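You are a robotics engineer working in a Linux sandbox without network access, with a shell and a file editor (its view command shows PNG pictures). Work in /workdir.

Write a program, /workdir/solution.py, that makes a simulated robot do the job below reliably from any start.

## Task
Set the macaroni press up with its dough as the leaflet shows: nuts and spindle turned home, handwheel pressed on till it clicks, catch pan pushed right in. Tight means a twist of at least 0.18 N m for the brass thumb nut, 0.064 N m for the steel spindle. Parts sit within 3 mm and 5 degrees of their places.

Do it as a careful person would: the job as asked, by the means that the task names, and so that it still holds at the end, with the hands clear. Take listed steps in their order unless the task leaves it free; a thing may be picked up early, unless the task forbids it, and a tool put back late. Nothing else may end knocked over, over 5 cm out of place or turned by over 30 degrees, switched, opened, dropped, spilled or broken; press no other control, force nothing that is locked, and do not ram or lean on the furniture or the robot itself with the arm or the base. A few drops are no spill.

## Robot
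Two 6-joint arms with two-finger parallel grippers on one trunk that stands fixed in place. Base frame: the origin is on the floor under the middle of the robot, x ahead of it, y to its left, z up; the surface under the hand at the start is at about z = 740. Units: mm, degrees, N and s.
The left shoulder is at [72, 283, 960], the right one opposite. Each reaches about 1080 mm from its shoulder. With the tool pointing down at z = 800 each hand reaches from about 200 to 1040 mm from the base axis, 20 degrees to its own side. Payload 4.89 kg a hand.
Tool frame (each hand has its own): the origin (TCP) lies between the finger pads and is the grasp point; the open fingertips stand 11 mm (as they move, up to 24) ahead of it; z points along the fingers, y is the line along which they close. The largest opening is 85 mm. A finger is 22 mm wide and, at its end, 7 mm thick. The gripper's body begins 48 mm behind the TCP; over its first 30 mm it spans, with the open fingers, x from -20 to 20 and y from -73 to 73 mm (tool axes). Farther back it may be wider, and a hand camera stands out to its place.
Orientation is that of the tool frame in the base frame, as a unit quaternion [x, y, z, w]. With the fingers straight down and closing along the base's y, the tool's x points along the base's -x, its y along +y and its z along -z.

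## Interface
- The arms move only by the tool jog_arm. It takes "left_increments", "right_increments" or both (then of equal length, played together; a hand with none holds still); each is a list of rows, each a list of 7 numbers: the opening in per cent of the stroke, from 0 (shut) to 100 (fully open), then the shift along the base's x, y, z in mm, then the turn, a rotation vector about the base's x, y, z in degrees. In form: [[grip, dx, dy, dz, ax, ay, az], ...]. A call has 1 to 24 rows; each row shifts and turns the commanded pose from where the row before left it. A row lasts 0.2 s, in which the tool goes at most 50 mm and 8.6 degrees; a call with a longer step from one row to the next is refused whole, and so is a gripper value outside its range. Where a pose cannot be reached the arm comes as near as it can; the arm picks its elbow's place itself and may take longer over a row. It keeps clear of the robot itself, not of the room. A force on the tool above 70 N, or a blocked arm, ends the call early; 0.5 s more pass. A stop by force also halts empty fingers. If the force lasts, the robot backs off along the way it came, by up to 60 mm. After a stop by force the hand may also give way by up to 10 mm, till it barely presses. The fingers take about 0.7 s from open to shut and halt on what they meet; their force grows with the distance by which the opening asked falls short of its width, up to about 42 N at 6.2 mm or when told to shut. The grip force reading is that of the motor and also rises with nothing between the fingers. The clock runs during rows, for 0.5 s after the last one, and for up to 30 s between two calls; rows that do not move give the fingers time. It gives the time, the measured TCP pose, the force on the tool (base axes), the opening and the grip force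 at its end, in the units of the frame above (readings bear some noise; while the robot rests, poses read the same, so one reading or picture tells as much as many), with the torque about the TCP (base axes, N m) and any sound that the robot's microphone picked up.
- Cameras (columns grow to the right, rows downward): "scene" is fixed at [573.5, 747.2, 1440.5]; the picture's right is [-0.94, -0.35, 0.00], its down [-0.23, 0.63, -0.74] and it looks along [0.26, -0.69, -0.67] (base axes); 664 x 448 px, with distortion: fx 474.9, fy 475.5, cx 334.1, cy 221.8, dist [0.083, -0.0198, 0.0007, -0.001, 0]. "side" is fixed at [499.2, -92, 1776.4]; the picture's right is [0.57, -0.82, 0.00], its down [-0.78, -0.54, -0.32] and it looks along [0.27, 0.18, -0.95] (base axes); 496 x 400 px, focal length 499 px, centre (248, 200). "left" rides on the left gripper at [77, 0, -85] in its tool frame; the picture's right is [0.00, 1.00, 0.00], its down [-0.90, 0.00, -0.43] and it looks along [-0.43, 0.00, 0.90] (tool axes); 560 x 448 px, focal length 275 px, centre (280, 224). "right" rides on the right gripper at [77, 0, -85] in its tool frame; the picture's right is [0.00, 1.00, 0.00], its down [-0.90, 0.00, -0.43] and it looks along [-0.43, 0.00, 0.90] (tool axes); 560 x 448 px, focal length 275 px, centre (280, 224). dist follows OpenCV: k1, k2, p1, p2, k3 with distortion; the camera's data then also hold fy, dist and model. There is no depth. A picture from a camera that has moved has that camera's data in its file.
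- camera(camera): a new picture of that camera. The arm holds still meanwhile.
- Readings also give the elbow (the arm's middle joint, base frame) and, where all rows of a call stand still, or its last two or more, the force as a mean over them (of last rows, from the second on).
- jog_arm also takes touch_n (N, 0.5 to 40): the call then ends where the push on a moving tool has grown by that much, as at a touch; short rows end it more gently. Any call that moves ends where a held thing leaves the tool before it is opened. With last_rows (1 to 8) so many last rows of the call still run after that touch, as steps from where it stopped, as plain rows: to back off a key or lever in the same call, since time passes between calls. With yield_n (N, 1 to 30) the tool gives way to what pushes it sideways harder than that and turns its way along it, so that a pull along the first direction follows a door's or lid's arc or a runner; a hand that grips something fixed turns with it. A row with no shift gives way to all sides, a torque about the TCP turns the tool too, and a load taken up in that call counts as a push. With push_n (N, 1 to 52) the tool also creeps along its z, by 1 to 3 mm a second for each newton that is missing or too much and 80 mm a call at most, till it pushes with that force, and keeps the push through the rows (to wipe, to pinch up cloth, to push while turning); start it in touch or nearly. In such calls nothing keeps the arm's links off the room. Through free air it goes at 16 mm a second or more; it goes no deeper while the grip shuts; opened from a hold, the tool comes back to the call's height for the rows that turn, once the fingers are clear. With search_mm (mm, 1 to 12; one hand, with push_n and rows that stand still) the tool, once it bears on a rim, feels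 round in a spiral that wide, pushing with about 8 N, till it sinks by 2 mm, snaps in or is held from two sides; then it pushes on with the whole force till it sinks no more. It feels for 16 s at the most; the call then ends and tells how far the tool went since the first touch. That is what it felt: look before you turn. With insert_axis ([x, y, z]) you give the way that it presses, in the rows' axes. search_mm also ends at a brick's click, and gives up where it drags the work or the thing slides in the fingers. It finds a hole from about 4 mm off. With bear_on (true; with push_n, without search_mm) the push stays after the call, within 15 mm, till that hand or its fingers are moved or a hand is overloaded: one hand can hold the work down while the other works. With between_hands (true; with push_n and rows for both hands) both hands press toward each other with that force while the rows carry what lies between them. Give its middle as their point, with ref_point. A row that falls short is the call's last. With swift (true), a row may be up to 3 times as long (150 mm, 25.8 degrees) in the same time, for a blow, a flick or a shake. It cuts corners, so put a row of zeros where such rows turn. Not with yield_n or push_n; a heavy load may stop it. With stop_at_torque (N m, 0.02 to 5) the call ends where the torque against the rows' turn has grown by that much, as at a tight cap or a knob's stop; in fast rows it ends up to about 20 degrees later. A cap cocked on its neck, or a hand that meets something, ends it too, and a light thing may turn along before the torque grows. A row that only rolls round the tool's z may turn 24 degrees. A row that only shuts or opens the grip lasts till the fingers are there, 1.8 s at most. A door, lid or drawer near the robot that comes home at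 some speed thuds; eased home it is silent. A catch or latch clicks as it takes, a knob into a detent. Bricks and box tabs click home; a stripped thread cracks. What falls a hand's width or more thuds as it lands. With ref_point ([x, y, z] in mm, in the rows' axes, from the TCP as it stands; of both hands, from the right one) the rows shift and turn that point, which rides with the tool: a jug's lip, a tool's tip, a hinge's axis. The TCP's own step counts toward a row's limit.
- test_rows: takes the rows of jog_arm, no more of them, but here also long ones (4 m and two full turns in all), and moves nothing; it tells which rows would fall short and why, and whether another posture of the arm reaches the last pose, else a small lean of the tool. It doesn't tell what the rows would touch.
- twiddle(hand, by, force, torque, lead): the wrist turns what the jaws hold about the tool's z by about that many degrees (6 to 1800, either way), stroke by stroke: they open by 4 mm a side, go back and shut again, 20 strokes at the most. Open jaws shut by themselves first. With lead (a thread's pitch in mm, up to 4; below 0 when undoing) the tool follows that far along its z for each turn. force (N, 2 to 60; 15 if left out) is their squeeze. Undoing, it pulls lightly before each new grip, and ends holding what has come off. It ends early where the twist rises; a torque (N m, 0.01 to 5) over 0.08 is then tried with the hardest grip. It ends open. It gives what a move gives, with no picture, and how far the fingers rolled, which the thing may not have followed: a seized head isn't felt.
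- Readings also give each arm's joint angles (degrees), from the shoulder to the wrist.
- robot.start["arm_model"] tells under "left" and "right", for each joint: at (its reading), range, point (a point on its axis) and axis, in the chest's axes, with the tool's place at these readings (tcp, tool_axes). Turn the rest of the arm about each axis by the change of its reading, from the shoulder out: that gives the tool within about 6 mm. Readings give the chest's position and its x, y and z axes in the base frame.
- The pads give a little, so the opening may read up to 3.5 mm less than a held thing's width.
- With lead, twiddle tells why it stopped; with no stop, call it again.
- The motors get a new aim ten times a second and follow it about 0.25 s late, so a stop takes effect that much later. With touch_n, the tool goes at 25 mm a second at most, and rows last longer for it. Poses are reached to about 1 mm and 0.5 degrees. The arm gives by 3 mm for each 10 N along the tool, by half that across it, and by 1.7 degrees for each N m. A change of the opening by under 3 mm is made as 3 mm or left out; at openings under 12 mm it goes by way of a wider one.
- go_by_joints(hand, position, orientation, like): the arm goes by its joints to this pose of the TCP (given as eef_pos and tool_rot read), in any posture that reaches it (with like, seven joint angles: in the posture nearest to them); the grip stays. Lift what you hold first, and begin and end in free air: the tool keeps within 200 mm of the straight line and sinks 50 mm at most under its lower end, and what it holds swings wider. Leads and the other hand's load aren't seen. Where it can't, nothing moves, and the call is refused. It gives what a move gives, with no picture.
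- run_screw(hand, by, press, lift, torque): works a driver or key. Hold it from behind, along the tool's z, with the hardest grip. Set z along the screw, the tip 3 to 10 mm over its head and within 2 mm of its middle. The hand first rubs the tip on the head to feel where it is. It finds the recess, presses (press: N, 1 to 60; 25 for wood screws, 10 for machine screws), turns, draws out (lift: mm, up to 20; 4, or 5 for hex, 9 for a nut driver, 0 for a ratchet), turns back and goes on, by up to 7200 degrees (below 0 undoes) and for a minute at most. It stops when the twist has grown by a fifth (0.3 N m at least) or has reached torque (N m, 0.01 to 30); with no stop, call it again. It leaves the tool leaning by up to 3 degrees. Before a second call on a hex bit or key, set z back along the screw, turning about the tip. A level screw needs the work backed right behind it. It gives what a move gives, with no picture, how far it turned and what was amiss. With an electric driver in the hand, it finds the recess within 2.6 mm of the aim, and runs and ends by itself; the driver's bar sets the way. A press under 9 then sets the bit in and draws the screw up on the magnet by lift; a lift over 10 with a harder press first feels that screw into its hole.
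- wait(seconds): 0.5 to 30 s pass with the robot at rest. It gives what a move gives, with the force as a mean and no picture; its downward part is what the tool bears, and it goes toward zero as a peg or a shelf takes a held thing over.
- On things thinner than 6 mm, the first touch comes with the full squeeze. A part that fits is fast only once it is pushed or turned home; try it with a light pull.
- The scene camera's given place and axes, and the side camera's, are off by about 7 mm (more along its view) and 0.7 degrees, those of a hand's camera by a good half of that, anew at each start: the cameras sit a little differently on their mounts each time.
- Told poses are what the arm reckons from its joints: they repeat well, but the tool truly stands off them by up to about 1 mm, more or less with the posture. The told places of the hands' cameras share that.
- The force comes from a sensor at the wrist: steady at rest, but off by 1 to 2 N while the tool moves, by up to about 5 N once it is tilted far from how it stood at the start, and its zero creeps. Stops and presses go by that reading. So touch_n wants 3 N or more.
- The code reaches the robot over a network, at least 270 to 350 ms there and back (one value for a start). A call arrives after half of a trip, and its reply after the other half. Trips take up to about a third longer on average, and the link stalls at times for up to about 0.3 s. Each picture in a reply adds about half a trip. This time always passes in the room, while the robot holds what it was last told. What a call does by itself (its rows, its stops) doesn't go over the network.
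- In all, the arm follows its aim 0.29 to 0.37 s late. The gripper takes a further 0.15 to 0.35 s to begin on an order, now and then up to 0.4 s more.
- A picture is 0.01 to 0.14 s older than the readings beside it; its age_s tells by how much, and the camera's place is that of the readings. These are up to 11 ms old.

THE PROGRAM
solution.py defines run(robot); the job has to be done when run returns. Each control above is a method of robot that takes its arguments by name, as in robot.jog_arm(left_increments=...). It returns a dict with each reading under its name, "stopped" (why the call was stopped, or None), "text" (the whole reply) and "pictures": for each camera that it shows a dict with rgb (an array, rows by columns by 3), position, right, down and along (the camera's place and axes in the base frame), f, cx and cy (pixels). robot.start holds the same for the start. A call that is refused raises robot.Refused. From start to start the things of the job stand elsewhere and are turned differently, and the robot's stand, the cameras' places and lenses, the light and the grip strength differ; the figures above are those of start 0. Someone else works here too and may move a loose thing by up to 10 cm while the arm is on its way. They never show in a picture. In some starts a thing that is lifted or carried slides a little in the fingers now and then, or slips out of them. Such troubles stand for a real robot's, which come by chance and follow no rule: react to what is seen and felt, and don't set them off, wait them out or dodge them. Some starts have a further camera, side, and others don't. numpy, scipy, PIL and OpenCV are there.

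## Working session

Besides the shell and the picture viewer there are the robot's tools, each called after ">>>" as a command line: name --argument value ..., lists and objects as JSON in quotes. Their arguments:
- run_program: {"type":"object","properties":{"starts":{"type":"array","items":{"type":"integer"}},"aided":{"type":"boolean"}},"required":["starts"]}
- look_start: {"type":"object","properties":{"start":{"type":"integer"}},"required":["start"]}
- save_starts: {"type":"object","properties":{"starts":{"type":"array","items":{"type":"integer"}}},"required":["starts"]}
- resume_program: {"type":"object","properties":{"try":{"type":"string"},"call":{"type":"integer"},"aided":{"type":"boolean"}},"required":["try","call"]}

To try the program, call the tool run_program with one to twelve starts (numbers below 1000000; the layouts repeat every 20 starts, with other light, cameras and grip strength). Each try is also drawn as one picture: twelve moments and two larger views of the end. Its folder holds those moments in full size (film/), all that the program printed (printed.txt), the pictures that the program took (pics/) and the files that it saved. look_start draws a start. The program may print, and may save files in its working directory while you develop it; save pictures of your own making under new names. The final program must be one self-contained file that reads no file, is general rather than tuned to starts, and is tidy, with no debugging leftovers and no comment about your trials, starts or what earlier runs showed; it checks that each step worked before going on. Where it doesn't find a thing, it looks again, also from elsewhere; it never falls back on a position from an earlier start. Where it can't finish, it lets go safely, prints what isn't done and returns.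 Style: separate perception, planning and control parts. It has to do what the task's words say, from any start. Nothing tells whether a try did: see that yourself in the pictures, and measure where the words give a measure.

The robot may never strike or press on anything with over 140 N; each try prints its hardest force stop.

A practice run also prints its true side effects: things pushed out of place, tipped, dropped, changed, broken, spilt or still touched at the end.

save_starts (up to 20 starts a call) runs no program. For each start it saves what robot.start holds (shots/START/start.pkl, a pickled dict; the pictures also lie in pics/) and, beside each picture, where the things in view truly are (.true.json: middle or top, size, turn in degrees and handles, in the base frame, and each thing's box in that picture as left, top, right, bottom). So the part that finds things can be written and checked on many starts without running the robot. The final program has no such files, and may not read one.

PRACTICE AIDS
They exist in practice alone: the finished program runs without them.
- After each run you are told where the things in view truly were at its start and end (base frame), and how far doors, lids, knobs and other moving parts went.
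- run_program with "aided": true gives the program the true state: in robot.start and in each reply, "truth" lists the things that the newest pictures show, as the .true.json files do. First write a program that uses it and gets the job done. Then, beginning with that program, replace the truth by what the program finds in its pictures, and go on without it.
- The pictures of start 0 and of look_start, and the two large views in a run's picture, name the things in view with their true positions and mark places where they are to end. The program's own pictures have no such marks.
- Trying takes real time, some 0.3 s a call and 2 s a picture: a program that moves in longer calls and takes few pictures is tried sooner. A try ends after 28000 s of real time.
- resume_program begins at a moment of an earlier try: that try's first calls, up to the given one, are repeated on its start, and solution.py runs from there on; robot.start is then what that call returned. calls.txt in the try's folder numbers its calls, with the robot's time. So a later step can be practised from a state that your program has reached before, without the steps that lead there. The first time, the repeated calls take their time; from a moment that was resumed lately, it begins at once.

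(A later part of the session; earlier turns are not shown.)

View /workdir/v/pan.png

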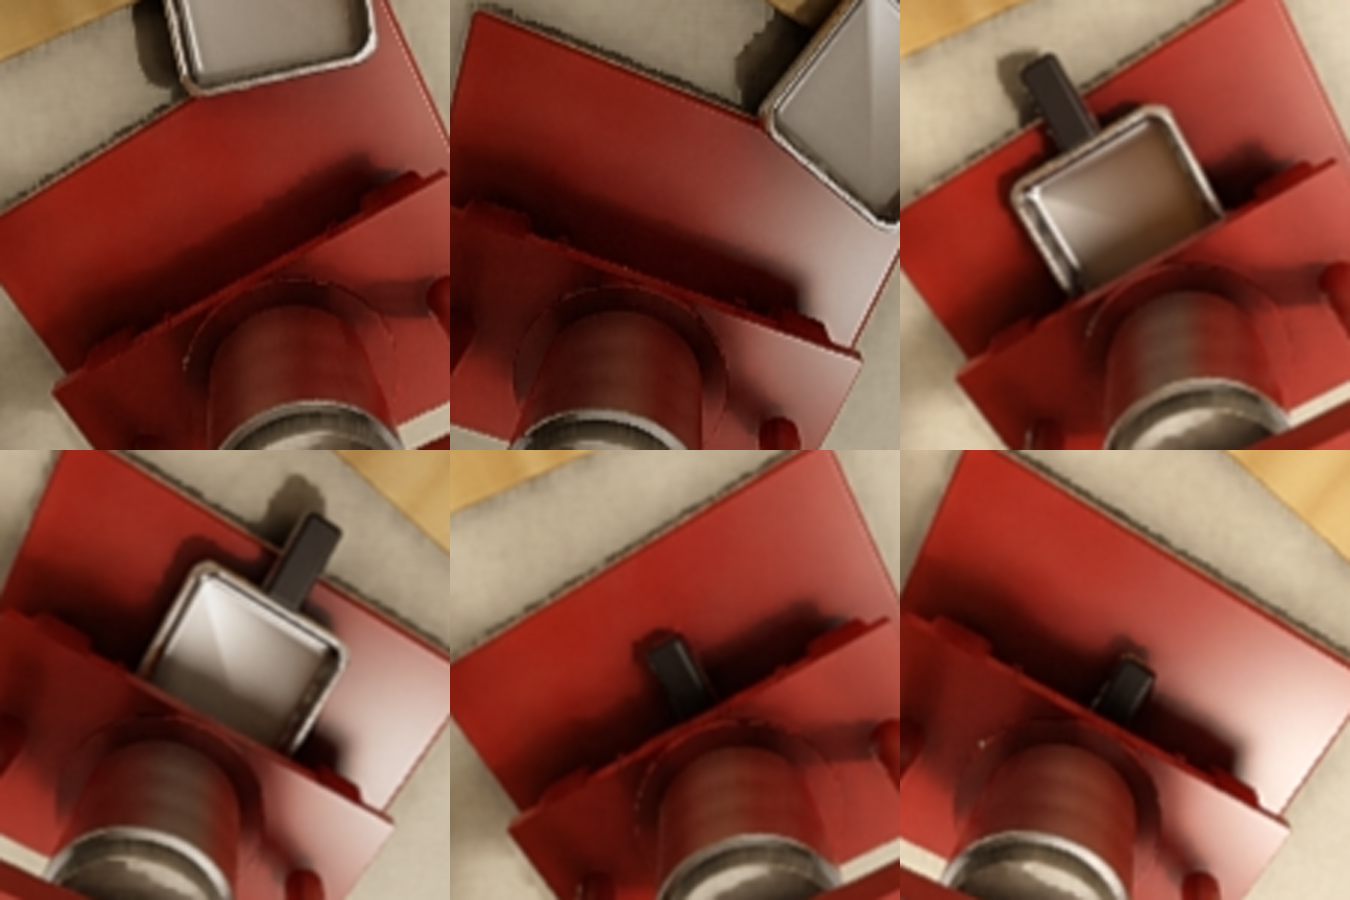

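```bash
cd /workdir && ls && cat build.sh && wc -l src/*.py && cat src/a_geometry.py
```

```text
__pycache__
build.sh
cal.pkl
cal4_left.npy
cal4_right.npy
calib_off.py
collect.py
common.py
dev.py
ds.py
e1.py
e2.py
e3.py
e4.py
e5.py
e6.py
e7.py
e80.py
e81.py
e82.py
ed.py
explore1.py
explore2.py
explore3.py
explore4.py
explore5.py
explore6.py
explore7.py
explore8.py
lay.py
lg.sh
lib0.py
pics
poses.pkl
poses2.pkl
rp.py
runs
shots
solution.py
src
src_v1
src_v2
src_v3
src_v4
src_v5
src_v6
start0
t1.py
t10.py
t11.py
t12.py
t13.py
t2.py
t20.py
t21.py
t22.py
t23.py
t24.py
t25.py
t26.py
t27.py
t28.py
t3.py
t30.py
t31.py
t32.py
t4.py
t40.py
t41.py
t42.py
t43.py
t44.py
t5.py
t50.py
t51.py
t52.py
t53.py
t54.py
t55.py
t56.py
t57.py
t58.py
t59.py
t6.py
t60.py
t61.py
t62.py
t7.py
t70.py
t71.py
t72.py
t73.py
t74.py
t75.py
t76.py
t77.py
t78.py
t8.py
t9.py
tools.py
v
x_c.py
x_dough.py
x_dough2.py
x_drop.py
x_fall.py
x_slip.py
x_step.py
z_debug.py
#!/bin/bash
cd /workdir; cat src/[a-z]_*.py > solution.py
[ "$1" = final ] || cat z_debug.py >> solution.py
[ -n "$2" ] && cat $2 >> solution.py
python -m py_compile solution.py && echo built $(wc -l < solution.py)
  419 src/a_geometry.py
  427 src/b_perception.py
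  403 src/c_planning.py
  687 src/d_control.py
 1936 total
"""Sets up the macaroni press as its leaflet shows.

The file has four parts: geometry (shapes of the things and of the hand), perception (model edges
fitted to the hand cameras' pictures), planning (choice of grasps that touch nothing else) and
control (arm moves and the steps of the job). Units: mm, degrees, N; poses are in the base frame.
"""
from copy import copy
from dataclasses import dataclass, field
from functools import cache, cached_property
from itertools import groupby, product

import cv2
import numpy as np
from scipy.spatial.transform import Rotation

# ======================================================================================
# Geometry
# ======================================================================================

TABLE, BOARD = 740.0, 749.0
LEVELS = np.array([TABLE, BOARD, 753.4, 806.2, 922.0])  # where a part may lie: also on the apron, deck or bridge
UP = np.array([0.0, 0.0, 1.0])
OPEN = 85.0  # the widest opening of the fingers


def unit(v):
    v = np.asarray(v, float)
    return v / np.maximum(np.linalg.norm(v, axis=-1, keepdims=True), 1e-9)


def turn(vector):
    """Rotation matrix of a rotation vector in degrees."""
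    return cv2.Rodrigues(np.radians(np.asarray(vector, float)))[0]


def turn_between(start, end):
    """Rotation vector, in degrees, that takes one orientation into another."""
    return Rotation.from_matrix(end @ start.T).as_rotvec(degrees=True)


def wrap(angle, period=360.0):
    return (angle + period / 2) % period - period / 2


def pointing_down(yaw=0.0, lean=0.0):
    """Tool orientation. At yaw 0 the camera is on the robot's side; lean > 0 swings the body over it."""
    return turn(UP * yaw) @ turn([0, -lean, 0]) @ np.diag([-1.0, 1.0, -1.0])


@dataclass
class Pose:
    p: np.ndarray
    R: np.ndarray = field(default_factory=lambda: np.eye(3))

    def __post_init__(self):
        self.p = np.array(self.p, float)

    def __call__(self, points):
        return np.asarray(points, float) @ self.R.T + self.p

    def __matmul__(self, other):
        return Pose(self(other.p), self.R @ other.R)

    def inverse(self):
        return Pose(-self.R.T @ self.p, self.R.T)

    def shifted(self, by):
        return Pose(self.p + by, self.R)

    @property
    def axis(self):
        return self.R[:, 2]

    @property
    def yaw(self):
        return np.degrees(np.arctan2(self.R[1, 0], self.R[0, 0]))

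    @property
    def tilt(self):
        return np.degrees(np.arccos(np.clip(self.R[2, 2], -1, 1)))


class Shape:
    """A body of boxes and round pieces along its z axis, with the edges that show in pictures."""

    def __init__(self, spacing=3.0):
        self.spacing = spacing
        self.boxes, self.rounds, self.outlines = [], [], []
        self.points, self.tangents = np.zeros((0, 3)), np.zeros((0, 3))

    def _add(self, points, tangents):
        self.points = np.vstack([self.points, points])
        self.tangents = np.vstack([self.tangents, np.broadcast_to(tangents, points.shape)])
        return self

    def _stations(self, length):
        count = max(2, int(length / self.spacing))
        return ((np.arange(count) + 0.5) / count)[:, None]

    def line(self, start, end):
        start, end = np.array(start, float), np.array(end, float)
        return self._add(start + self._stations(np.linalg.norm(end - start)) * (end - start), unit(end - start))

    def polygon(self, corners, z):
        for start, end in zip(corners, np.roll(corners, -1, axis=0)):
            self.line([*start, z], [*end, z])
        return self

    def rectangle(self, x, y, z):
        return self.polygon([(x[0], y[0]), (x[1], y[0]), (x[1], y[1]), (x[0], y[1])], z)

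    def circle(self, radius, z, at=(0, 0)):
        angle = 2 * np.pi * self._stations(max(2 * np.pi * radius, 12 * self.spacing))[:, 0]
        cos, sin, zero = np.cos(angle), np.sin(angle), 0 * angle
        return self._add(np.c_[at[0] + radius * cos, at[1] + radius * sin, zero + z], np.c_[-sin, cos, zero])

    def box(self, x, y, z):
        self.boxes.append(np.array([x, y, z], float).T)
        return self

    def round(self, radius, z, at=(0, 0), top_radius=None, rims=(1,), outline=True):
        radii = (radius, radius if top_radius is None else top_radius)
        self.rounds.append((np.array(at, float), radii, z))
        if outline:
            self.outlines.append(self.rounds[-1])
        for end in rims:
            self.circle(radii[end], z[end], at)
        return self

    def core(self, radius, z):
        """A round piece that shows no edges: what stands out beyond rounded rims."""
        return self.round(radius, z, rims=(), outline=False)

    def lowest(self, R):
        """Height of the body's lowest point over its origin, in an orientation."""
        down = R[2]
        boxes = [np.minimum(low * down, high * down).sum() for low, high in self.boxes]
        rounds = [np.r_[at, h] @ down - r * np.hypot(*down[:2]) for at, radii, z in self.rounds for r, h in zip(radii, z)]
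        return min(boxes + rounds)

    def distances(self, points):
        """Distances of points from each piece of the body, a row for a piece; below zero inside it."""
        beyond = [np.abs(points - (low + high) / 2) - (high - low) / 2 for low, high in self.boxes]
        beyond += [np.c_[np.linalg.norm(points[:, :2] - at, axis=1) - max(radii),
                         np.abs(points[:, 2] - np.mean(z)) - (z[1] - z[0]) / 2] for at, radii, z in self.rounds]
        return np.array([np.linalg.norm(np.maximum(by, 0), axis=1) + np.minimum(by.max(1), 0) for by in beyond])

    def hides(self, points, eye, margin=-0.3):
        """Which points the body hides from the eye (all in the body's frame)."""
        ray = eye - points
        ray = np.where(np.abs(ray) < 1e-9, 1e-9, ray)
        hidden = np.zeros(len(points), bool)
        for low, high in self.boxes:
            a, b = (low - margin - points) / ray, (high + margin - points) / ray
            hidden |= np.maximum(np.minimum(a, b).max(1), 0) < np.minimum(np.maximum(a, b).min(1), 1)
        for at, radii, z in self.rounds:
            a, b = (z[0] - margin - points[:, 2]) / ray[:, 2], (z[1] + margin - points[:, 2]) / ray[:, 2]
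            enter, leave = np.maximum(np.minimum(a, b), 0), np.minimum(np.maximum(a, b), 1)
            offset, flat = points[:, :2] - at, ray[:, :2]
            nearest = np.clip(-(offset * flat).sum(1) / (flat * flat).sum(1), enter, leave)
            radius = np.interp(points[:, 2] + nearest * ray[:, 2], z, radii)
            hidden |= (enter < leave) & (np.linalg.norm(offset + nearest[:, None] * flat, axis=1) < radius + margin)
        return hidden

    def edges(self, eye):
        """Points and directions of the edges that show from the eye (in the body's frame)."""
        points, tangents = [self.points], [self.tangents]
        for at, radii, z in self.outlines:
            way = eye[:2] - at
            reach = radii[0] + (radii[1] - radii[0]) * (eye[2] - z[0]) / (z[1] - z[0])
            if np.linalg.norm(way) < abs(reach) + 1:
                continue
            for spread in np.arccos(reach / np.linalg.norm(way)) * np.array([-1, 1]):
                angle = np.arctan2(way[1], way[0]) + spread
                low, high = (np.r_[at + r * np.array([np.cos(angle), np.sin(angle)]), h] for r, h in zip(radii, z))
                points.append(low + self._stations(z[1] - z[0]) * (high - low))
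                tangents.append(np.broadcast_to(unit(high - low), points[-1].shape))
        points, tangents = np.vstack(points), np.vstack(tangents)
        seen = ~self.hides(points, eye)
        return points[seen], tangents[seen]


def finger_reach(width):
    """How far the fingertips stand ahead of the TCP at an opening."""
    return np.sqrt(57.09 ** 2 - (width / 2 - 5) ** 2) - 32.54


def finger_hulls(width):
    """Corner sets, in the tool frame, of convex pieces that cover the fingers and their linkage."""
    tip, y = finger_reach(width), width / 2
    pieces = [(11.5, [(y, tip), (y + 8, tip), (y + 15, tip - 38), (y, tip - 38)]),
              (14.5, [(y - 2, tip - 37), (y + 15, tip - 37), (y + 21, tip - 56), (y - 2, tip - 50)]),
              (20.0, [(y - 2, tip - 38), (y + 12, tip - 44), (19, -90), (6, -80)]),
              (14.0, [(y + 8, tip - 44), (y + 21, tip - 52), (0.13 * width + 62, -72), (0.13 * width + 62, -95),
                      (30, -100)])]
    return [np.array([(x * half, side * across, z) for x in (-1, 1) for across, z in corners])
            for half, corners in pieces for side in (-1, 1)]


def hand_spheres(width):
    """Rows of x, y, z and radius, in the tool frame, of balls that cover the hand."""
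    tip, y, knuckle = finger_reach(width), width / 2, 0.13 * width + 48
    finger = [(x, y + 4, tip - back, 4.2) for x in (-7, 0, 7) for back in (4, 12)]
    for x in (-1, 1):
        finger += [(5 * x, y + 6, tip - 22, 6), (4 * x, y + 7.5, tip - 33, 8), (2 * x, y + 9, tip - 47, 13),
                   (6 * x, (y + 7 + knuckle) / 2, -58, 14), (6 * x, knuckle, -72, 14), (6 * x, knuckle, -88, 14)]
    finger += [(0, 20, -68, 20), (0, 18, -100, 36)]
    body = [(0, 0, -115, 40), (0, 0, -140, 42), (0, 0, -170, 48), (80, 0, -100, 22), (55, 0, -112, 18), (-43, 0, -102, 20)]
    return np.vstack([finger, np.multiply(finger, [1, -1, 1, 1]), body])


def pad_edges():
    """Edges of the fully open finger pads, in the tool frame."""
    shape = Shape(2.5)
    for y in (-1, 1):
        shape.line((11, y * 44.3, -25), (11, y * 44.3, 5)).line((11, y * 49.5, -25), (11, y * 49.5, -3))
        shape.line((11, y * 44.8, -27), (11, y * 49, -27)).line((-6, y * 42.8, 10.4), (6, y * 42.8, 10.4))
        shape.line((-10.85, y * 42.8, -25), (-10.85, y * 42.8, 5))
    return shape


POST = 64.0


def stand_shape():
    """Origin on the table under the press's axis, x along the posts, the apron toward -y."""
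    shape = Shape(4)
    for x, y, z in (((-94.4, 94.4), (-99.4, 59.5), (0, 13.4)), ((-82, 82), (-40.1, 40.1), (56, 66.2))):
        shape.box(x, y, z).rectangle(x, y, z[1])
    shape.circle(39.8, 70).circle(27.4, 70).circle(20.4, 66.3)
    for side in (-1, 1):
        shape.box(sorted((side * 50, side * 76)), (-36, 36), (14, 56))
        shape.round(7.8, (66, 168), at=(side * POST, 0)).round(3.95, (168, 194.6), at=(side * POST, 0))
    return shape


def bridge_shape():
    x, y = (-79.9, 79.9), (-14.8, 14.8)
    shape = Shape(3).box(x, y, (0, 14)).rectangle(x, y, 14.2).rectangle(x, y, 0.5).circle(6.2, 14)
    return shape.circle(4.2, 14, (POST, 0)).circle(4.2, 14, (-POST, 0))


def spindle_shape():
    corners = [turn(UP * angle)[:2, 1] * 12 for angle in range(0, 360, 60)]
    shape = Shape(1.5).core(10.5, (61.3, 75.8)).polygon(corners, 75.8).polygon(corners, 61.3)
    for corner in corners:
        shape.line([*corner, 61.3], [*corner, 75.8])
    return shape.round(5, (75.8, 86.7)).round(5, (0, 61.3), rims=())


def pan_shape():
    """Origin under the middle of the tray, the handle toward -y."""
    shape = Shape(2.5).box((-33, 33), (-33, 33), (0, 2.5)).box((-7.8, 7.8), (-69.8, -34.7), (7.8, 17.8))
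    for wall in ((-34.6, -32.5), (32.5, 34.6)):
        shape.box(wall, (-34.6, 34.6), (0, 18.6)).box((-34.6, 34.6), wall, (0, 18.6))
    for side in turned(360, 90):
        for y, z in ((34.7, 18.6), (32.4, 18.7), (28.8, 2.6)):
            shape.line(side @ [5 - y, y, z], side @ [y - 5, y, z])
    for z in (7.8, 17.8):
        shape.line([-7.8, -37, z], [-7.8, -68, z]).line([7.8, -37, z], [7.8, -68, z])
        shape.line([-6, -69.8, z], [6, -69.8, z])
    return shape


def leaflet_shape():
    """The leaning sheet, with the origin on its lower edge below the red panel and z off its face."""
    return Shape(5).box((-364, 56), (0, 328), (-60, 0)).rectangle((-40.5, 40.5), (15, 81), 0).line(
        (-150, 0, 0), (56, 0, 0))


def ring(radius, z, count=8):
    return np.array([turn(UP * 360 * i / count) @ [radius, 0, z] for i in range(count)])


def lattice(xs, ys, zs):
    return np.stack(np.meshgrid(xs, ys, zs, indexing="ij"), -1).reshape(-1, 3).astype(float)


def turned(period, step, base=np.eye(3)):
    return [turn(UP * yaw) @ base for yaw in np.arange(0, period, step)]


def lying(R):
    return abs(R[2, 2]) < 0.6


def tipped(*angles):
    """Orientations of a round part that leans by these angles, to any side."""
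    return [R for angle in angles for R in turned(360, 45 if angle < 30 else 20, turn([0, angle, 0]))]


@dataclass(frozen=True)
class Grip:
    """A place where a part can be taken."""
    middle: tuple  # of the faces that the pads bear on
    width: float
    depth: float  # by which the fingertips pass the middle
    spins: range = range(0, 360, 15)  # the yaws of the tool that fit it

    @property
    def level(self):
        """Height of an upright tool's TCP over the part's origin."""
        return self.middle[2] - self.depth + finger_reach(self.width)


@dataclass(eq=False)
class Part:
    name: str
    shape: Shape
    patches: list  # (colour, points that show it), the most telling first
    rests: list  # the orientations in which it is looked for first
    fallen: list = ()  # and those in which it may lie after a fall
    height: float = 0
    grip: Grip = None  # for putting it in
    other_grips: list = ()  # for standing it upright first
    reversible: bool = False

    @property
    def on_side(self):
        """The orientation in which it lies on level ground with its top toward x."""
        return turn([0, 85.7, 0]) @ turn(UP * 30) if self is SPINDLE else turn([0, 90, 0])

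    def patches_in(self, R):
        """A lying spindle mirrors what is around it, so that only its ribs tell."""
        return RIBS if self is SPINDLE and lying(R) else self.patches


UPRIGHT = [np.eye(3)]
UPSIDE_DOWN = turn([180, 0, 0])
PADS = pad_edges()
SIDE_WALL = Shape().box((0, 1500), (-900, -635), (0, 2000))  # from the stand's y
RIBS = [("ribs", lattice([0], [0], np.arange(3, 60, 5)))]
HOLDER = Part("holder", Shape(2).round(17, (0, 30)).circle(6.3, 30), [("shade", ring(2, 28, 4)), ("wood", ring(12, 30))], UPRIGHT)
STAND = Part("stand", stand_shape(),
             [("red", lattice([-85, -30, 30, 85], [-90, -60, 52], [13])), ("red", lattice([-45, 45], [-30, 30], [66]))],
             turned(360, 6))
LEAFLET = Part("leaflet", leaflet_shape(),
               [("red", lattice([-33, -15, 15, 33], [22, 35, 74], [0])), ("plain", lattice([-48, 48], [8, 48, 72], [0]))],
               turned(360, 8, turn([55, 0, 0])))
DIE = Part("die", Shape(2).round(26.2, (0.2, 15.1), rims=(0, 1)).core(24, (0, 16)), [("brass", ring(21, 8))],
           UPRIGHT + tipped(20), tipped(45, 70, 90), 16,
           Grip((0, 0, 8), 53, 2), [Grip((0, 0, 8), 53, 7), Grip((0, 0, -1.5), 53, 11)])
BARREL = Part("barrel", Shape(2).round(29.7, (1, 75.3), rims=(0, 1)).circle(26.8, 75.3), [("shade", ring(17, 75))],
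              UPRIGHT + tipped(10), tipped(90), 75, Grip((0, 0, 60), 60, 10), [Grip((0, 0, 37), 60, 10)], reversible=True)
DOUGH = Part("dough", Shape(2).round(23.1, (2, 27.5), top_radius=24, rims=(0,))
             .round(24, (27.5, 52.6), top_radius=23.1).core(17, (0, 55)),
             [("dough", np.r_[ring(16, 9, 5), ring(16, 46, 5)])], UPRIGHT + tipped(15) + turned(180, 15, turn([90, 0, 0])),
             [], 55, Grip((0, 0, 41), 47, 8), [Grip((0, 0, 27.5), 48, 8)], reversible=True)
PLUNGER = Part("plunger", Shape(2).round(25.9, (2, 17), rims=(0, 1)).round(11.7, (17, 28.4)).core(21, (0, 17)),
               [("white", np.r_[ring(20, 14), ring(6, 26, 3)])],
               UPRIGHT + tipped(20), tipped(45, 90, 120, 142) + [UPSIDE_DOWN], 29,
               Grip((0, 0, 23), 24, 4.5), [Grip((0, 0, 9.5), 52, 7)])
BRIDGE = Part("bridge", bridge_shape(), [("red", lattice([-74, -45, -20, 20, 45, 74], [-7, 7], [11]))],
              turned(180, 5), [], 14, Grip((0, 0, 7), 30, 4, range(0, 360, 180)))
NUT = Part("nut", Shape(1.5).round(13.6, (6, 16), rims=(0, 1)).round(8, (0, 6), rims=(0,)).circle(3.8, 16).circle(3.8, 0),
           [("brass", ring(9.5, 11))], UPRIGHT + tipped(25, 50), tipped(90, 155) + [UPSIDE_DOWN], 16,
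           Grip((0, 0, 11), 28, 7), [Grip((0, 0, -1.5), 28, 11)])
SPINDLE = Part("spindle", spindle_shape(), [("steel", np.r_[ring(7, 72, 6), [[0, 0, 84]]])],
               turned(60, 15), [R @ turn(UP * 30) for tilt in (60, 72, 85, 97, 110, 122) for R in turned(360, 8, turn([0, tilt, 0]))], 87,
               Grip((0, 0, 68), 21, 9, range(30, 360, 60)),
               [Grip((0, 0, z), width, 4, range(0, 360, 60)) for z, width in ((65, 23), (46, 11), (26, 11))])
HANDWHEEL = Part("handwheel", Shape(2).round(27.6, (17.5, 23.6), rims=(0, 1)).core(22, (20, 26))
                 .round(12, (0, 17.5), rims=(0,)).circle(5, 0),
                 [("black", np.r_[ring(21, 21), ring(8, 21, 3)])],
                 UPRIGHT + tipped(25, 45), tipped(90, 135, 158) + [UPSIDE_DOWN], 26,
                 Grip((0, 0, 20.5), 56, 9.5), [Grip((0, 0, 2), 24, 8)])
PAN = Part("pan", pan_shape(),
           [("black", lattice([-3, 3], [-44, -53, -62], [13])), ("steel", lattice([-18, 0, 18], [-18, 0, 18], [8]))],
           turned(360, 8), turned(360, 8, UPSIDE_DOWN), 20,
           Grip((0, -55, 13), 16, 6, range(90, 360, 180)),
           [Grip((0, -55, 1), 16, 11, range(90, 360, 180)), Grip((0, 0, 12), 69, 7, range(0, 360, 90))])


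@dataclass(frozen=True)
class Thread:
    pitch: float
    torque: float  # N m, to which it is tightened
    snug: float  # N m, from which it is turned in small steps
    step: float  # degrees


@dataclass(eq=False)
class Seat:
    """A part's place in the stand's frame, with two heights over it."""
    part: Part
    pose: Pose
    mouth: float = 0  # where the part would meet a rim if it were out of line
    rest: float = 0  # to where it is lowered
    thread: Thread = None

    @property
    def fast(self):
        """Whether the part is screwed or clicked on, so that it is felt or heard to be home."""
        return self.thread is not None or self.part is HANDWHEEL

    @property
    def hover(self):
        """How far over its rest the part is lined up."""
        return self.mouth - self.rest + 10

    @property
    def leeway(self):
        """How far over its rest a part may stop that has gone in."""
        return max(2.5, 1.5 + (self.mouth - self.rest) / 3)


NUT_THREAD, SPINDLE_THREAD = Thread(1.25, 0.26, 0.12, 3), Thread(4, 0.11, 0.07, 1.5)
BARREL_SEAT, DOUGH_SEAT = Seat(BARREL, Pose([0, 0, 70]), 12), Seat(DOUGH, Pose([0, 0, 82]), 63, 34)
SEATS = [  # in the leaflet's order
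    Seat(DIE, Pose([0, 0, 66]), 4),
    BARREL_SEAT,
    DOUGH_SEAT,
    Seat(PLUNGER, Pose([0, 0, 137]), 8),
    Seat(BRIDGE, Pose([0, 0, 168]), 27),
    Seat(NUT, Pose([POST, 0, 182]), 13, 7, NUT_THREAD),
    Seat(NUT, Pose([-POST, 0, 182]), 13, 7, NUT_THREAD),
    Seat(SPINDLE, Pose([0, 0, 166.5]), 15.5, 13.5, SPINDLE_THREAD),
    Seat(HANDWHEEL, Pose([0, 0, 242]), 11, 2)]
PAN_HOME = Seat(PAN, Pose([0, 0, 14]))
```

```bash
cd /workdir && cat src/c_planning.py
```

```text
# ======================================================================================
# Planning
# ======================================================================================

HIGHEST = 1055.0  # of the TCP, so that the wrist stays under the shelf
FARTHEST = 980.0  # no part is looked for beyond this x
OVER_POSTS = 207.0  # in the stand's frame: at this height a part clears the studs
STANDOFF = 50.0  # from here a hand has its last look at a part
CLEAR = 0.03  # the risk of a pose that is well away from everything
STILL = np.zeros((1, 3))
WAY_UP = UP * np.array([[0], [15], [35], [70], [120]])
PAN_LAID = Pose([0, -52, 14])  # in the stand's frame: the pan's nose is between the rails
PAN_LIFT = 11.0  # it is carried there over the rails and under the deck
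PAN_HOVER = 60.0  # and comes straight down before the deck from this much higher


class Chain:
    """An arm's joints, as the robot describes them."""

    def __init__(self, start, side):
        model = start["arm_model"][side]
        chest = Pose(start["chest position"], np.transpose(start["chest axes"]))
        self.home, self.limits, points, axes = (np.delete(model[key], 2, 0) for key in ("at", "range", "point", "axis"))
        self.points, self.axes = chest(points), unit(axes @ chest.R.T)
        self.tool = chest @ Pose(model["tcp"], np.transpose(model["tool_axes"]))
        self.sense = np.sign(self.axes[5] @ self.tool.axis)

    def _forward(self, angles):
        moved, points, axes = Pose(np.zeros(3)), [], []
        for angle, point, axis in zip(angles - self.home[:5], self.points, self.axes):
            points.append(moved(point))
            axes.append(moved.R @ axis)
            R = turn(axis * angle)
            moved = moved @ Pose(point - R @ point, R)
        return moved @ self.tool, np.array(points), np.array(axes)

    def posture(self, pose):
        """The wrist's roll about the tool's z and balls that cover the forearm; None if out of reach."""
        angles = self.home[:5]
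        for _ in range(15):
            tool, points, axes = self._forward(angles)
            error = np.r_[pose.p - tool.p, 300 * (pose.axis - tool.axis)]
            if np.abs(error).max() < 1:
                break
            step = np.linalg.lstsq(np.c_[np.cross(axes, tool.p - points), 300 * np.cross(axes, tool.axis)].T, error)[0]
            angles = angles + np.degrees(step) / max(1, np.abs(step).max() / 0.5)
        else:
            return None
        roll = wrap(self.sense * self.home[5] + turn_between(tool.R, pose.R) @ tool.axis)
        if abs(roll) > 168 or np.any(angles < self.limits[:5, 0] + 12) or np.any(angles > self.limits[:5, 1] - 12):
            return None
        joints = [points[2], points[3], points[4], tool([0, 0, -242]), tool([0, 0, -190])]
        centres = np.vstack([np.linspace(a, b, 1 + int(np.linalg.norm(b - a) / 40)) for a, b in zip(joints, joints[1:])])
        return roll, np.c_[centres, np.full(len(centres), 52)]

    def reaches(self, position):
        return self.posture(Pose(position, pointing_down())) is not None

    def within_reach(self, pose):
        """A pose, drawn toward the shoulder as far as the arm needs."""
        inward = unit((self.points[0] - pose.p) * [1, 1, 0])
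        return next(filter(self.posture, (pose.shifted(inward * by) for by in range(0, 400, 8))), pose)


class Scene:
    """What is known of the things on the table."""

    def __init__(self):
        self.stand = self.leaflet = self.holder = None
        self.loose = []  # sightings
        self.seated = []
        self.views = []  # from high up, for what the models leave out
        self.misses = []  # the tool poses in which taking a part has just failed
        self.mirages = []  # sightings that a close look did not bear out
        self.dents = []  # the directions in which the dough has given way

    def press(self):
        pieces = [(seat.part.shape, self.stand @ seat.pose) for seat in self.seated]
        return [(STAND.shape, self.stand)] + pieces if self.stand else []

    def note(self, seen):
        """Enters a sighting in place of those that it contradicts."""
        self.loose = [other for other in self.loose if np.linalg.norm(other.middle - seen.middle) > 22] + [seen]
        if seen.part is SPINDLE and seen.score < GUESSED and seen.pose.tilt < 10 and abs(seen.pose.p[2] - BOARD) < 6:
            self.holder = Pose(seen.pose.p)

    def forget(self, *sightings):
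        self.loose = [seen for seen in self.loose if seen not in sightings]

    def settle(self, seat):
        """Enters a part as seated, in place of the guesses at where it may lie."""
        self.loose = [seen for seen in self.loose if seen.part is not seat.part or seen.score < GUESSED]
        self.seated.append(seat)

    def dented(self, tool):
        """How often the dough has given way along the line on which a tool closes."""
        return sum((dent @ tool.R[:, 1]) ** 2 for dent in self.dents)

    def fixtures(self):
        others = [(LEAFLET.shape, self.leaflet), (SIDE_WALL, self.stand and Pose(self.stand.p * [0, 1, 0]))]
        return self.press() + [(shape, pose) for shape, pose in others if pose]

    def solids(self, but=None):
        loose = [(seen.part.shape, seen.pose) for seen in self.loose if seen is not but]
        return self.fixtures() + loose + [(HOLDER.shape, self.holder)] * bool(self.holder)

    def room(self, points):
        """Distances of points from the press, the leaflet and the wall."""
        return np.min([shape.distances(at.inverse()(points)).min(0) for shape, at in self.fixtures()], axis=0)

    def cells(self, xs, ys):
        """Places where a loose part may be: on the table, on the boards or on a flat top of the press."""
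        cells = lattice(xs[xs < FARTHEST], ys, LEVELS)
        return cells[(self.room(cells + UP * 6) > 4) & ((cells[:, 2] <= BOARD) | (self.room(cells - UP * 2) < 0))]

    def cells_round(self, point, reach):
        return self.cells(*(middle + np.arange(-reach, reach, 2.5) for middle in point[:2]))

    def admits(self, seen):
        """Whether a sighting can be that of a loose part."""
        return seen.score > SEEN and seen.middle[0] < FARTHEST and self.room(seen.middle[None])[0] > 0

    def doubted(self, seen):
        """A sighting, marked down for each time that the part was not found there."""
        times = sum(old.part is seen.part and np.linalg.norm(old.middle - seen.middle) < 30 for old in self.mirages)
        return Sighting(seen.part, seen.pose, seen.score * 0.75 ** times)

    def ground(self, points):
        """Height of the table, or of a board if one is there or may be."""
        near, far = ((points * [1, 1, 0] + UP * BOARD)[:, None] + ring(radius, 0, 6) for radius in (5, 22))
        table, wood = ([has_colour(self.views, around, name) for around in (near, far)] for name in ("table", "wood"))
        return np.where(table[0] - 3 * wood[0] + (table[1] - wood[1]) / 2 > 0.15, TABLE, BOARD)

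    def doubt(self, points):
        """Share of the points that pictures show, but never against bare table or board."""
        shown = free = np.zeros(len(points), bool)
        for view in self.views:
            pixels = view.project(points[:, None])
            bare = view.sample(pixels, view.colour("table")) + view.sample(pixels, view.colour("wood")) > 0.4
            shown, free = shown | view.shows(pixels)[:, 0], free | (view.shows(pixels) & bare)[:, 0]
        return np.mean(shown & ~free)

    def risk(self, chain, pose, hand, shifts=STILL, but=None):
        """How near an arm comes to things as its tool is shifted from a pose: 0 far off, 1 or more touching."""
        posture = chain.posture(pose)
        if posture is None:
            return np.inf
        balls = np.vstack([np.c_[pose(hand[:, :3]), hand[:, 3]], posture[1]])
        centres, radii = (balls[:, :3] + shifts[:, None]).reshape(-1, 3), np.tile(balls[:, 3], len(shifts))
        risk = sum(np.exp(-((shape.distances(at.inverse()(centres)) - radii) / (2 + radii / 5)).min(1)).sum()
                   for shape, at in self.solids(but))
        bottoms = centres[:, 2] - radii
        low, bulky = bottoms < BOARD + 20, (bottoms < TABLE + 130) & (radii > 15)
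        if low.any():
            risk += np.exp(-((bottoms[low] - self.ground(centres[low])) / (1 + radii[low] / 8)).min())
        if bulky.any():
            risk += 0.2 * self.doubt(centres[bulky] - UP * radii[bulky, None])
        return risk

    def cost(self, chain, pose, *sweep, roll=0):
        """The risk, and a little more for a wrist that is far from a roll."""
        risk = self.risk(chain, pose, *sweep)
        return risk + 0.05 * ((chain.posture(pose)[0] - roll) / 120) ** 2 if risk < np.inf else risk

    def visit_cost(self, chain, tool, hand, but=None):
        """The cost of taking or leaving a part: the hand comes and goes along its fingers or straight up."""
        back = -tool.axis * np.array([[12], [28], [STANDOFF]])
        if not all(chain.posture(tool.shifted(by)) for by in (back[-1], UP * STANDOFF)):
            return np.inf
        missed = sum(np.exp(-(np.linalg.norm(turn_between(tool.R, miss.R)) / 35) ** 2) for miss in self.misses
                     if np.linalg.norm(tool.p - miss.p) < 30)
        return self.cost(chain, tool, hand, np.vstack([WAY_UP, back, back[-1] + WAY_UP[2:]]), but) + 0.6 * missed


@dataclass
class Grasp:
    part: Part
    grip: Grip
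    hold: Pose  # the tool in the part's frame
    lean: float  # of the tool from the part's axis
    spare: float  # by how much the fingers are opened beyond the part's width
    tool: Pose  # where the part is taken

    @property
    def opening(self):
        return min(self.grip.width + self.spare, OPEN)

    @property
    def lays(self):
        """Whether it is a grasp of the spindle that serves only to lay it where there is more room."""
        return self.part is SPINDLE and (self.grip.width < 15 or not -35 < self.lean < 65)

    @property
    def hand(self):
        return np.vstack([hand_spheres(self.grip.width), hand_spheres(self.opening)])

    @property
    def fits(self):
        """Whether the pads bear on the part and nothing else of the hand meets it."""
        hand = hand_spheres(self.grip.width + 5)
        pads = self.hold(lattice([-6, 0, 6], [self.grip.width / 2 - 1.5], finger_reach(self.grip.width) - np.r_[3, 8, 15]))
        return (self.part.shape.distances(self.hold(hand[:, :3])) - hand[:, 3]).min() > 0 \
            and self.part.shape.distances(pads).min() < 0.5

    @property
    def load(self):
        """The hand with the part in it."""
        points = self.hold.inverse()(self.part.shape.edges(np.array([1e4, 0, 0]))[0][::4])
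        return np.vstack([hand_spheres(self.grip.width), np.c_[points, np.full(len(points), 12)]])


def lean_cost(pose):
    return 0.25 * ((180 - pose.tilt) / 45) ** 3


def cheapest(options, dear):
    """The least cost and its thing among (cost, thing) pairs, where dear(thing) adds to the cost."""
    least, best = np.inf, None
    for cost, thing in sorted(options, key=lambda option: option[0]):
        if cost >= least:
            break
        cost += dear(thing)
        if cost < least:
            least, best = cost, thing
    return least, best


def grasps(seen, grip, leans):
    """The grasps of a sighted part, each with its cost for a leaning tool, a shallow grip and tight fingers."""
    part = seen.part
    for at in [seen.pose] + [seen.pose @ Pose(UP * part.height, UPSIDE_DOWN)] * part.reversible:
        for spin, lean, short in product(grip.spins, leans, (0, 3, 6)):
            R = pointing_down(spin, lean)
            hold = Pose(grip.middle + R[:, 2] * (grip.depth - short - finger_reach(grip.width)), R)
            cost = lean_cost(at @ hold) + 0.025 * short ** 2
            if cost < 1.5:
                yield cost, Grasp(part, grip, hold, lean, 20, at @ hold)
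                yield cost + 0.15, Grasp(part, grip, hold, lean, 10, at @ hold)


def settings(grasp):
    """Ways to set a held part down, with their costs: upright, so that it tips toward that, or as it lay."""
    hand, part = grasp.hand, grasp.part
    tips = {86: 1.1} if grasp.lays else {0: 0, 30: 0.4, 50: 0.6, 65: 0.8, 75: 1.4, 85: 1.6, 180: 2.7}
    for tip in tips if grasp.lays or abs(grasp.lean) > 60 else (0,):
        R = turn(grasp.hold.R[:, 1] * np.copysign(tip, grasp.lean))
        pose = Pose(-R[:, 2] * [1, 1, 0] * part.height / 2 - UP * part.shape.lowest(R), R)
        drop = max(0, 2 + (hand[:, 3] - (pose @ grasp.hold)(hand[:, :3])[:, 2]).max())
        yield lean_cost(pose @ grasp.hold) + tips[tip] + drop / 6, pose.shifted(UP * drop)


def plan_grasp(scene, chain, seen):
    """A straight grasp or, where that is hard to make, a leaning one to stand the part upright with."""
    part = seen.part
    options = list(grasps(seen, part.grip, [0]))
    if seen.pose.tilt > 12 or part is PAN:
        leans = {0, -128, 128, *range(-165, 181, 15)}
        grips = [*part.other_grips] + [part.grip] * (part is not DOUGH)
        options += [(cost + 0.3 + min(cost for cost, _ in settings(grasp)), grasp)
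                    for grip in grips for cost, grasp in grasps(seen, grip, leans) if grasp.fits]
    return cheapest(options, lambda grasp: scene.visit_cost(chain, grasp.tool, grasp.hand, seen)
                    + 0.8 * (part is DOUGH) * scene.dented(grasp.tool))


def plan_pan_entry(scene, chain, grasp, but=None):
    """Where the held pan comes down before the deck: straight, or with its handle swung aside."""
    handle = np.vstack([grasp.hand, [*grasp.hold.inverse()([0, -64, 13]), 9]])
    options = []
    for yaw in (0, -12, 12, -24, 24):
        R = turn(UP * yaw)
        options.append((abs(yaw) / 200, Pose([0, -47 - 35 * abs(R[1, 0]), PAN_LAID.p[2] + PAN_LIFT] - R[:, 1] * 35, R)))

    def dear(entry):
        tool = scene.stand @ entry @ grasp.hold
        return scene.cost(chain, tool, handle, WAY_UP, but) if chain.posture(tool.shifted(UP * PAN_HOVER)) else np.inf

    return cheapest(options, dear)


def plan_pan_grasp(scene, chain, seen):
    """A grasp of the pan's handle with which it can also be laid between the rails."""
    def dear(grasp):
        cost = scene.visit_cost(chain, grasp.tool, grasp.hand, seen)
        cost += scene.cost(chain, scene.stand @ PAN_LAID @ grasp.hold, grasp.hand, WAY_UP, seen)
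        return cost + plan_pan_entry(scene, chain, grasp, seen)[0] if cost < 5 else cost + 5

    return cheapest(grasps(seen, PAN.grip, range(-40, 41, 5)), dear)


def plan_pan_turn(scene, chain, seen):
    """After how many parts the pan is laid ready: after all, unless the press would then bar the arm's way."""
    costs = {}
    for count in (len(SEATS), 7, 1):
        later = copy(scene)
        later.seated = SEATS[:count]
        later.loose = [other for other in scene.loose if other.part not in [seat.part for seat in later.seated]]
        costs[count] = plan_pan_grasp(later, chain, seen)[0]
        if costs[count] < 0.6:
            break
    return min(costs, key=costs.get)


def plan_pan_push(scene, chain, way):
    """The pose in which shut fingers end when they have pushed the pan's handle in by a given way."""
    options, out = [], -scene.stand.R[:, 1]
    for spin, sideways, outward, aside in product(range(0, 360, 90), range(-40, 41, 10), range(0, 41, 10), (0, -9, 9)):
        R = turn([outward, 0, 0]) @ turn([0, sideways, 0]) @ pointing_down(spin)
        x, y, z = (lattice([-11, 11], [-8, 8], [finger_reach(0)]) @ R.T).T
        tool = scene.stand @ Pose([aside - x.mean(), -70 - y.max(), 19 - z.min()], R)
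        options.append((lean_cost(tool) + abs(aside) / 40, tool))
    sweep = np.vstack([out * np.arange(0, way, 20)[:, None], out * way + WAY_UP, out * 15 + WAY_UP])

    def dear(tool):
        reached = all(chain.posture(tool.shifted(out * by + UP * STANDOFF)) for by in (15, way))
        return scene.cost(chain, tool, hand_spheres(0), sweep) if reached else np.inf

    return cheapest(options, dear)


def plan_seating(scene, chain, grasp, seat):
    """Where a held part is lowered to, turned so that the hand keeps clearest; a screw's has room to turn."""
    hand = np.vstack([hand_spheres(grasp.grip.width + spare) for spare in (0, 14)])

    def dear(place):
        tool = scene.stand @ place @ grasp.hold
        near, high = tool.shifted(UP * seat.hover), tool.shifted(UP * max(seat.hover, OVER_POSTS - place.p[2]))
        if not chain.posture(near):
            return np.inf
        way = np.vstack([np.linspace(tool.p, near.p, 3), np.linspace(near.p, chain.within_reach(high).p, 4)])
        return scene.cost(chain, tool, hand, way - tool.p, roll=-110 if seat.thread else 0)

    return cheapest([(0, seat.pose @ Pose(UP * seat.rest, turn(UP * spin))) for spin in grasp.grip.spins], dear)


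def free_spots(scene, chain, near):
    """Bare, flat places to stand a part on that an arm reaches, the best first."""
    spots = lattice(np.arange(450, 800, 15), near[1] + np.arange(-450, 451, 15), [TABLE, BOARD])
    around = spots[:, None] + np.r_[ring(42, 0, 12), ring(20, 0, 6)]
    bare = np.where(spots[:, 2] == TABLE, *(has_colour(scene.views, around, name) for name in ("table", "wood")))
    room = np.min([shape.distances(at.inverse()(spots + UP * 8)).min(0) for shape, at in scene.solids()], axis=0)
    cost = 4 * (1 - bare) + np.exp((50 - room) / 20) + np.linalg.norm(spots - near, axis=1) / 500
    kept = []
    for index in np.argsort(cost):
        if all(np.linalg.norm(spots[index] - spot) > 35 for _, spot in kept) and chain.reaches(spots[index] + UP * 200):
            kept.append((cost[index], spots[index]))
            if len(kept) == 6:
                break
    return kept


def plan_put_down(scene, chain, grasp, next_chain):
    """Where, and how turned, a held part is set down so that it can be taken anew."""
    def dear(pose):
        cost = scene.visit_cost(chain, pose @ grasp.hold, grasp.hand)
        if cost < 5 and (part is PAN or grasp.lays):
            grip, lean = (PAN.grip, 0) if part is PAN else (SPINDLE.other_grips[0], 45)
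            cost += min(5, cheapest(grasps(Sighting(part, pose, GUESSED), grip, [lean]),
                                    lambda later: scene.visit_cost(next_chain, later.tool, later.hand))[0])
        return cost

    part = grasp.part
    spots = [(0, scene.holder.p)] if part is SPINDLE and not grasp.lays else free_spots(scene, next_chain, grasp.tool.p)
    return cheapest([(spot_cost + cost, Pose(spot, R) @ setting) for spot_cost, spot in spots
                     for cost, setting in settings(grasp) for R in turned(360, 30)], dear)


def first_clear(options, risk, margin):
    """The first option whose risk is under a margin; failing that, the first that is about as good as any."""
    rated = []
    for option in options:
        rated.append((risk(option), option))
        if rated[-1][0] < margin:
            return option
    least = min(value for value, _ in rated)
    return next((option for value, option in rated if value < least + margin / 3), rated[-1][1])


def plan_look(scene, chain, position, yaw, lean, hand):
    """The lowest clear pose at or over a position, as near to a yaw as the wrist can roll."""
    bearing = np.degrees(np.arctan2(*(position - chain.points[0])[1::-1]))
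    R = pointing_down(bearing + np.clip(wrap(yaw - bearing), -155, 155), lean)
    y = max(position[1], scene.stand.p[1] - 460) if scene.stand else position[1]
    poses = (chain.within_reach(Pose([position[0], y, z], R)) for z in np.r_[np.arange(position[2], HIGHEST, 15), HIGHEST])
    return first_clear(poses, lambda pose: scene.risk(chain, pose, hand), CLEAR)


def between(start, end, roll, share):
    """A pose on the way from one to another along which the tool rolls by the given angle."""
    swing = turn_between(start.R, end.R @ turn(-UP * roll))
    return Pose(start.p + share * (end.p - start.p), turn(share * swing) @ start.R @ turn(UP * share * roll))


def plan_route(scene, chain, start, end, roll, hand):
    """The two corners of a way that rises no higher than it needs to, crosses over and comes down."""
    def risk(corners):
        count = 2 + int(max(np.linalg.norm(corners[1].p - corners[0].p) / 25, abs(roll) / 15))
        return max(scene.risk(chain, between(*corners, roll, share), hand) for share in np.linspace(0, 1, count))

    heights = np.r_[np.arange(max(start.p[2], end.p[2]), HIGHEST, 20), max(HIGHEST, end.p[2])]
    return first_clear(([chain.within_reach(pose.shifted(UP * (z - pose.p[2]))) for pose in (start, end)] for z in heights),
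                       risk, 3 * CLEAR)
```

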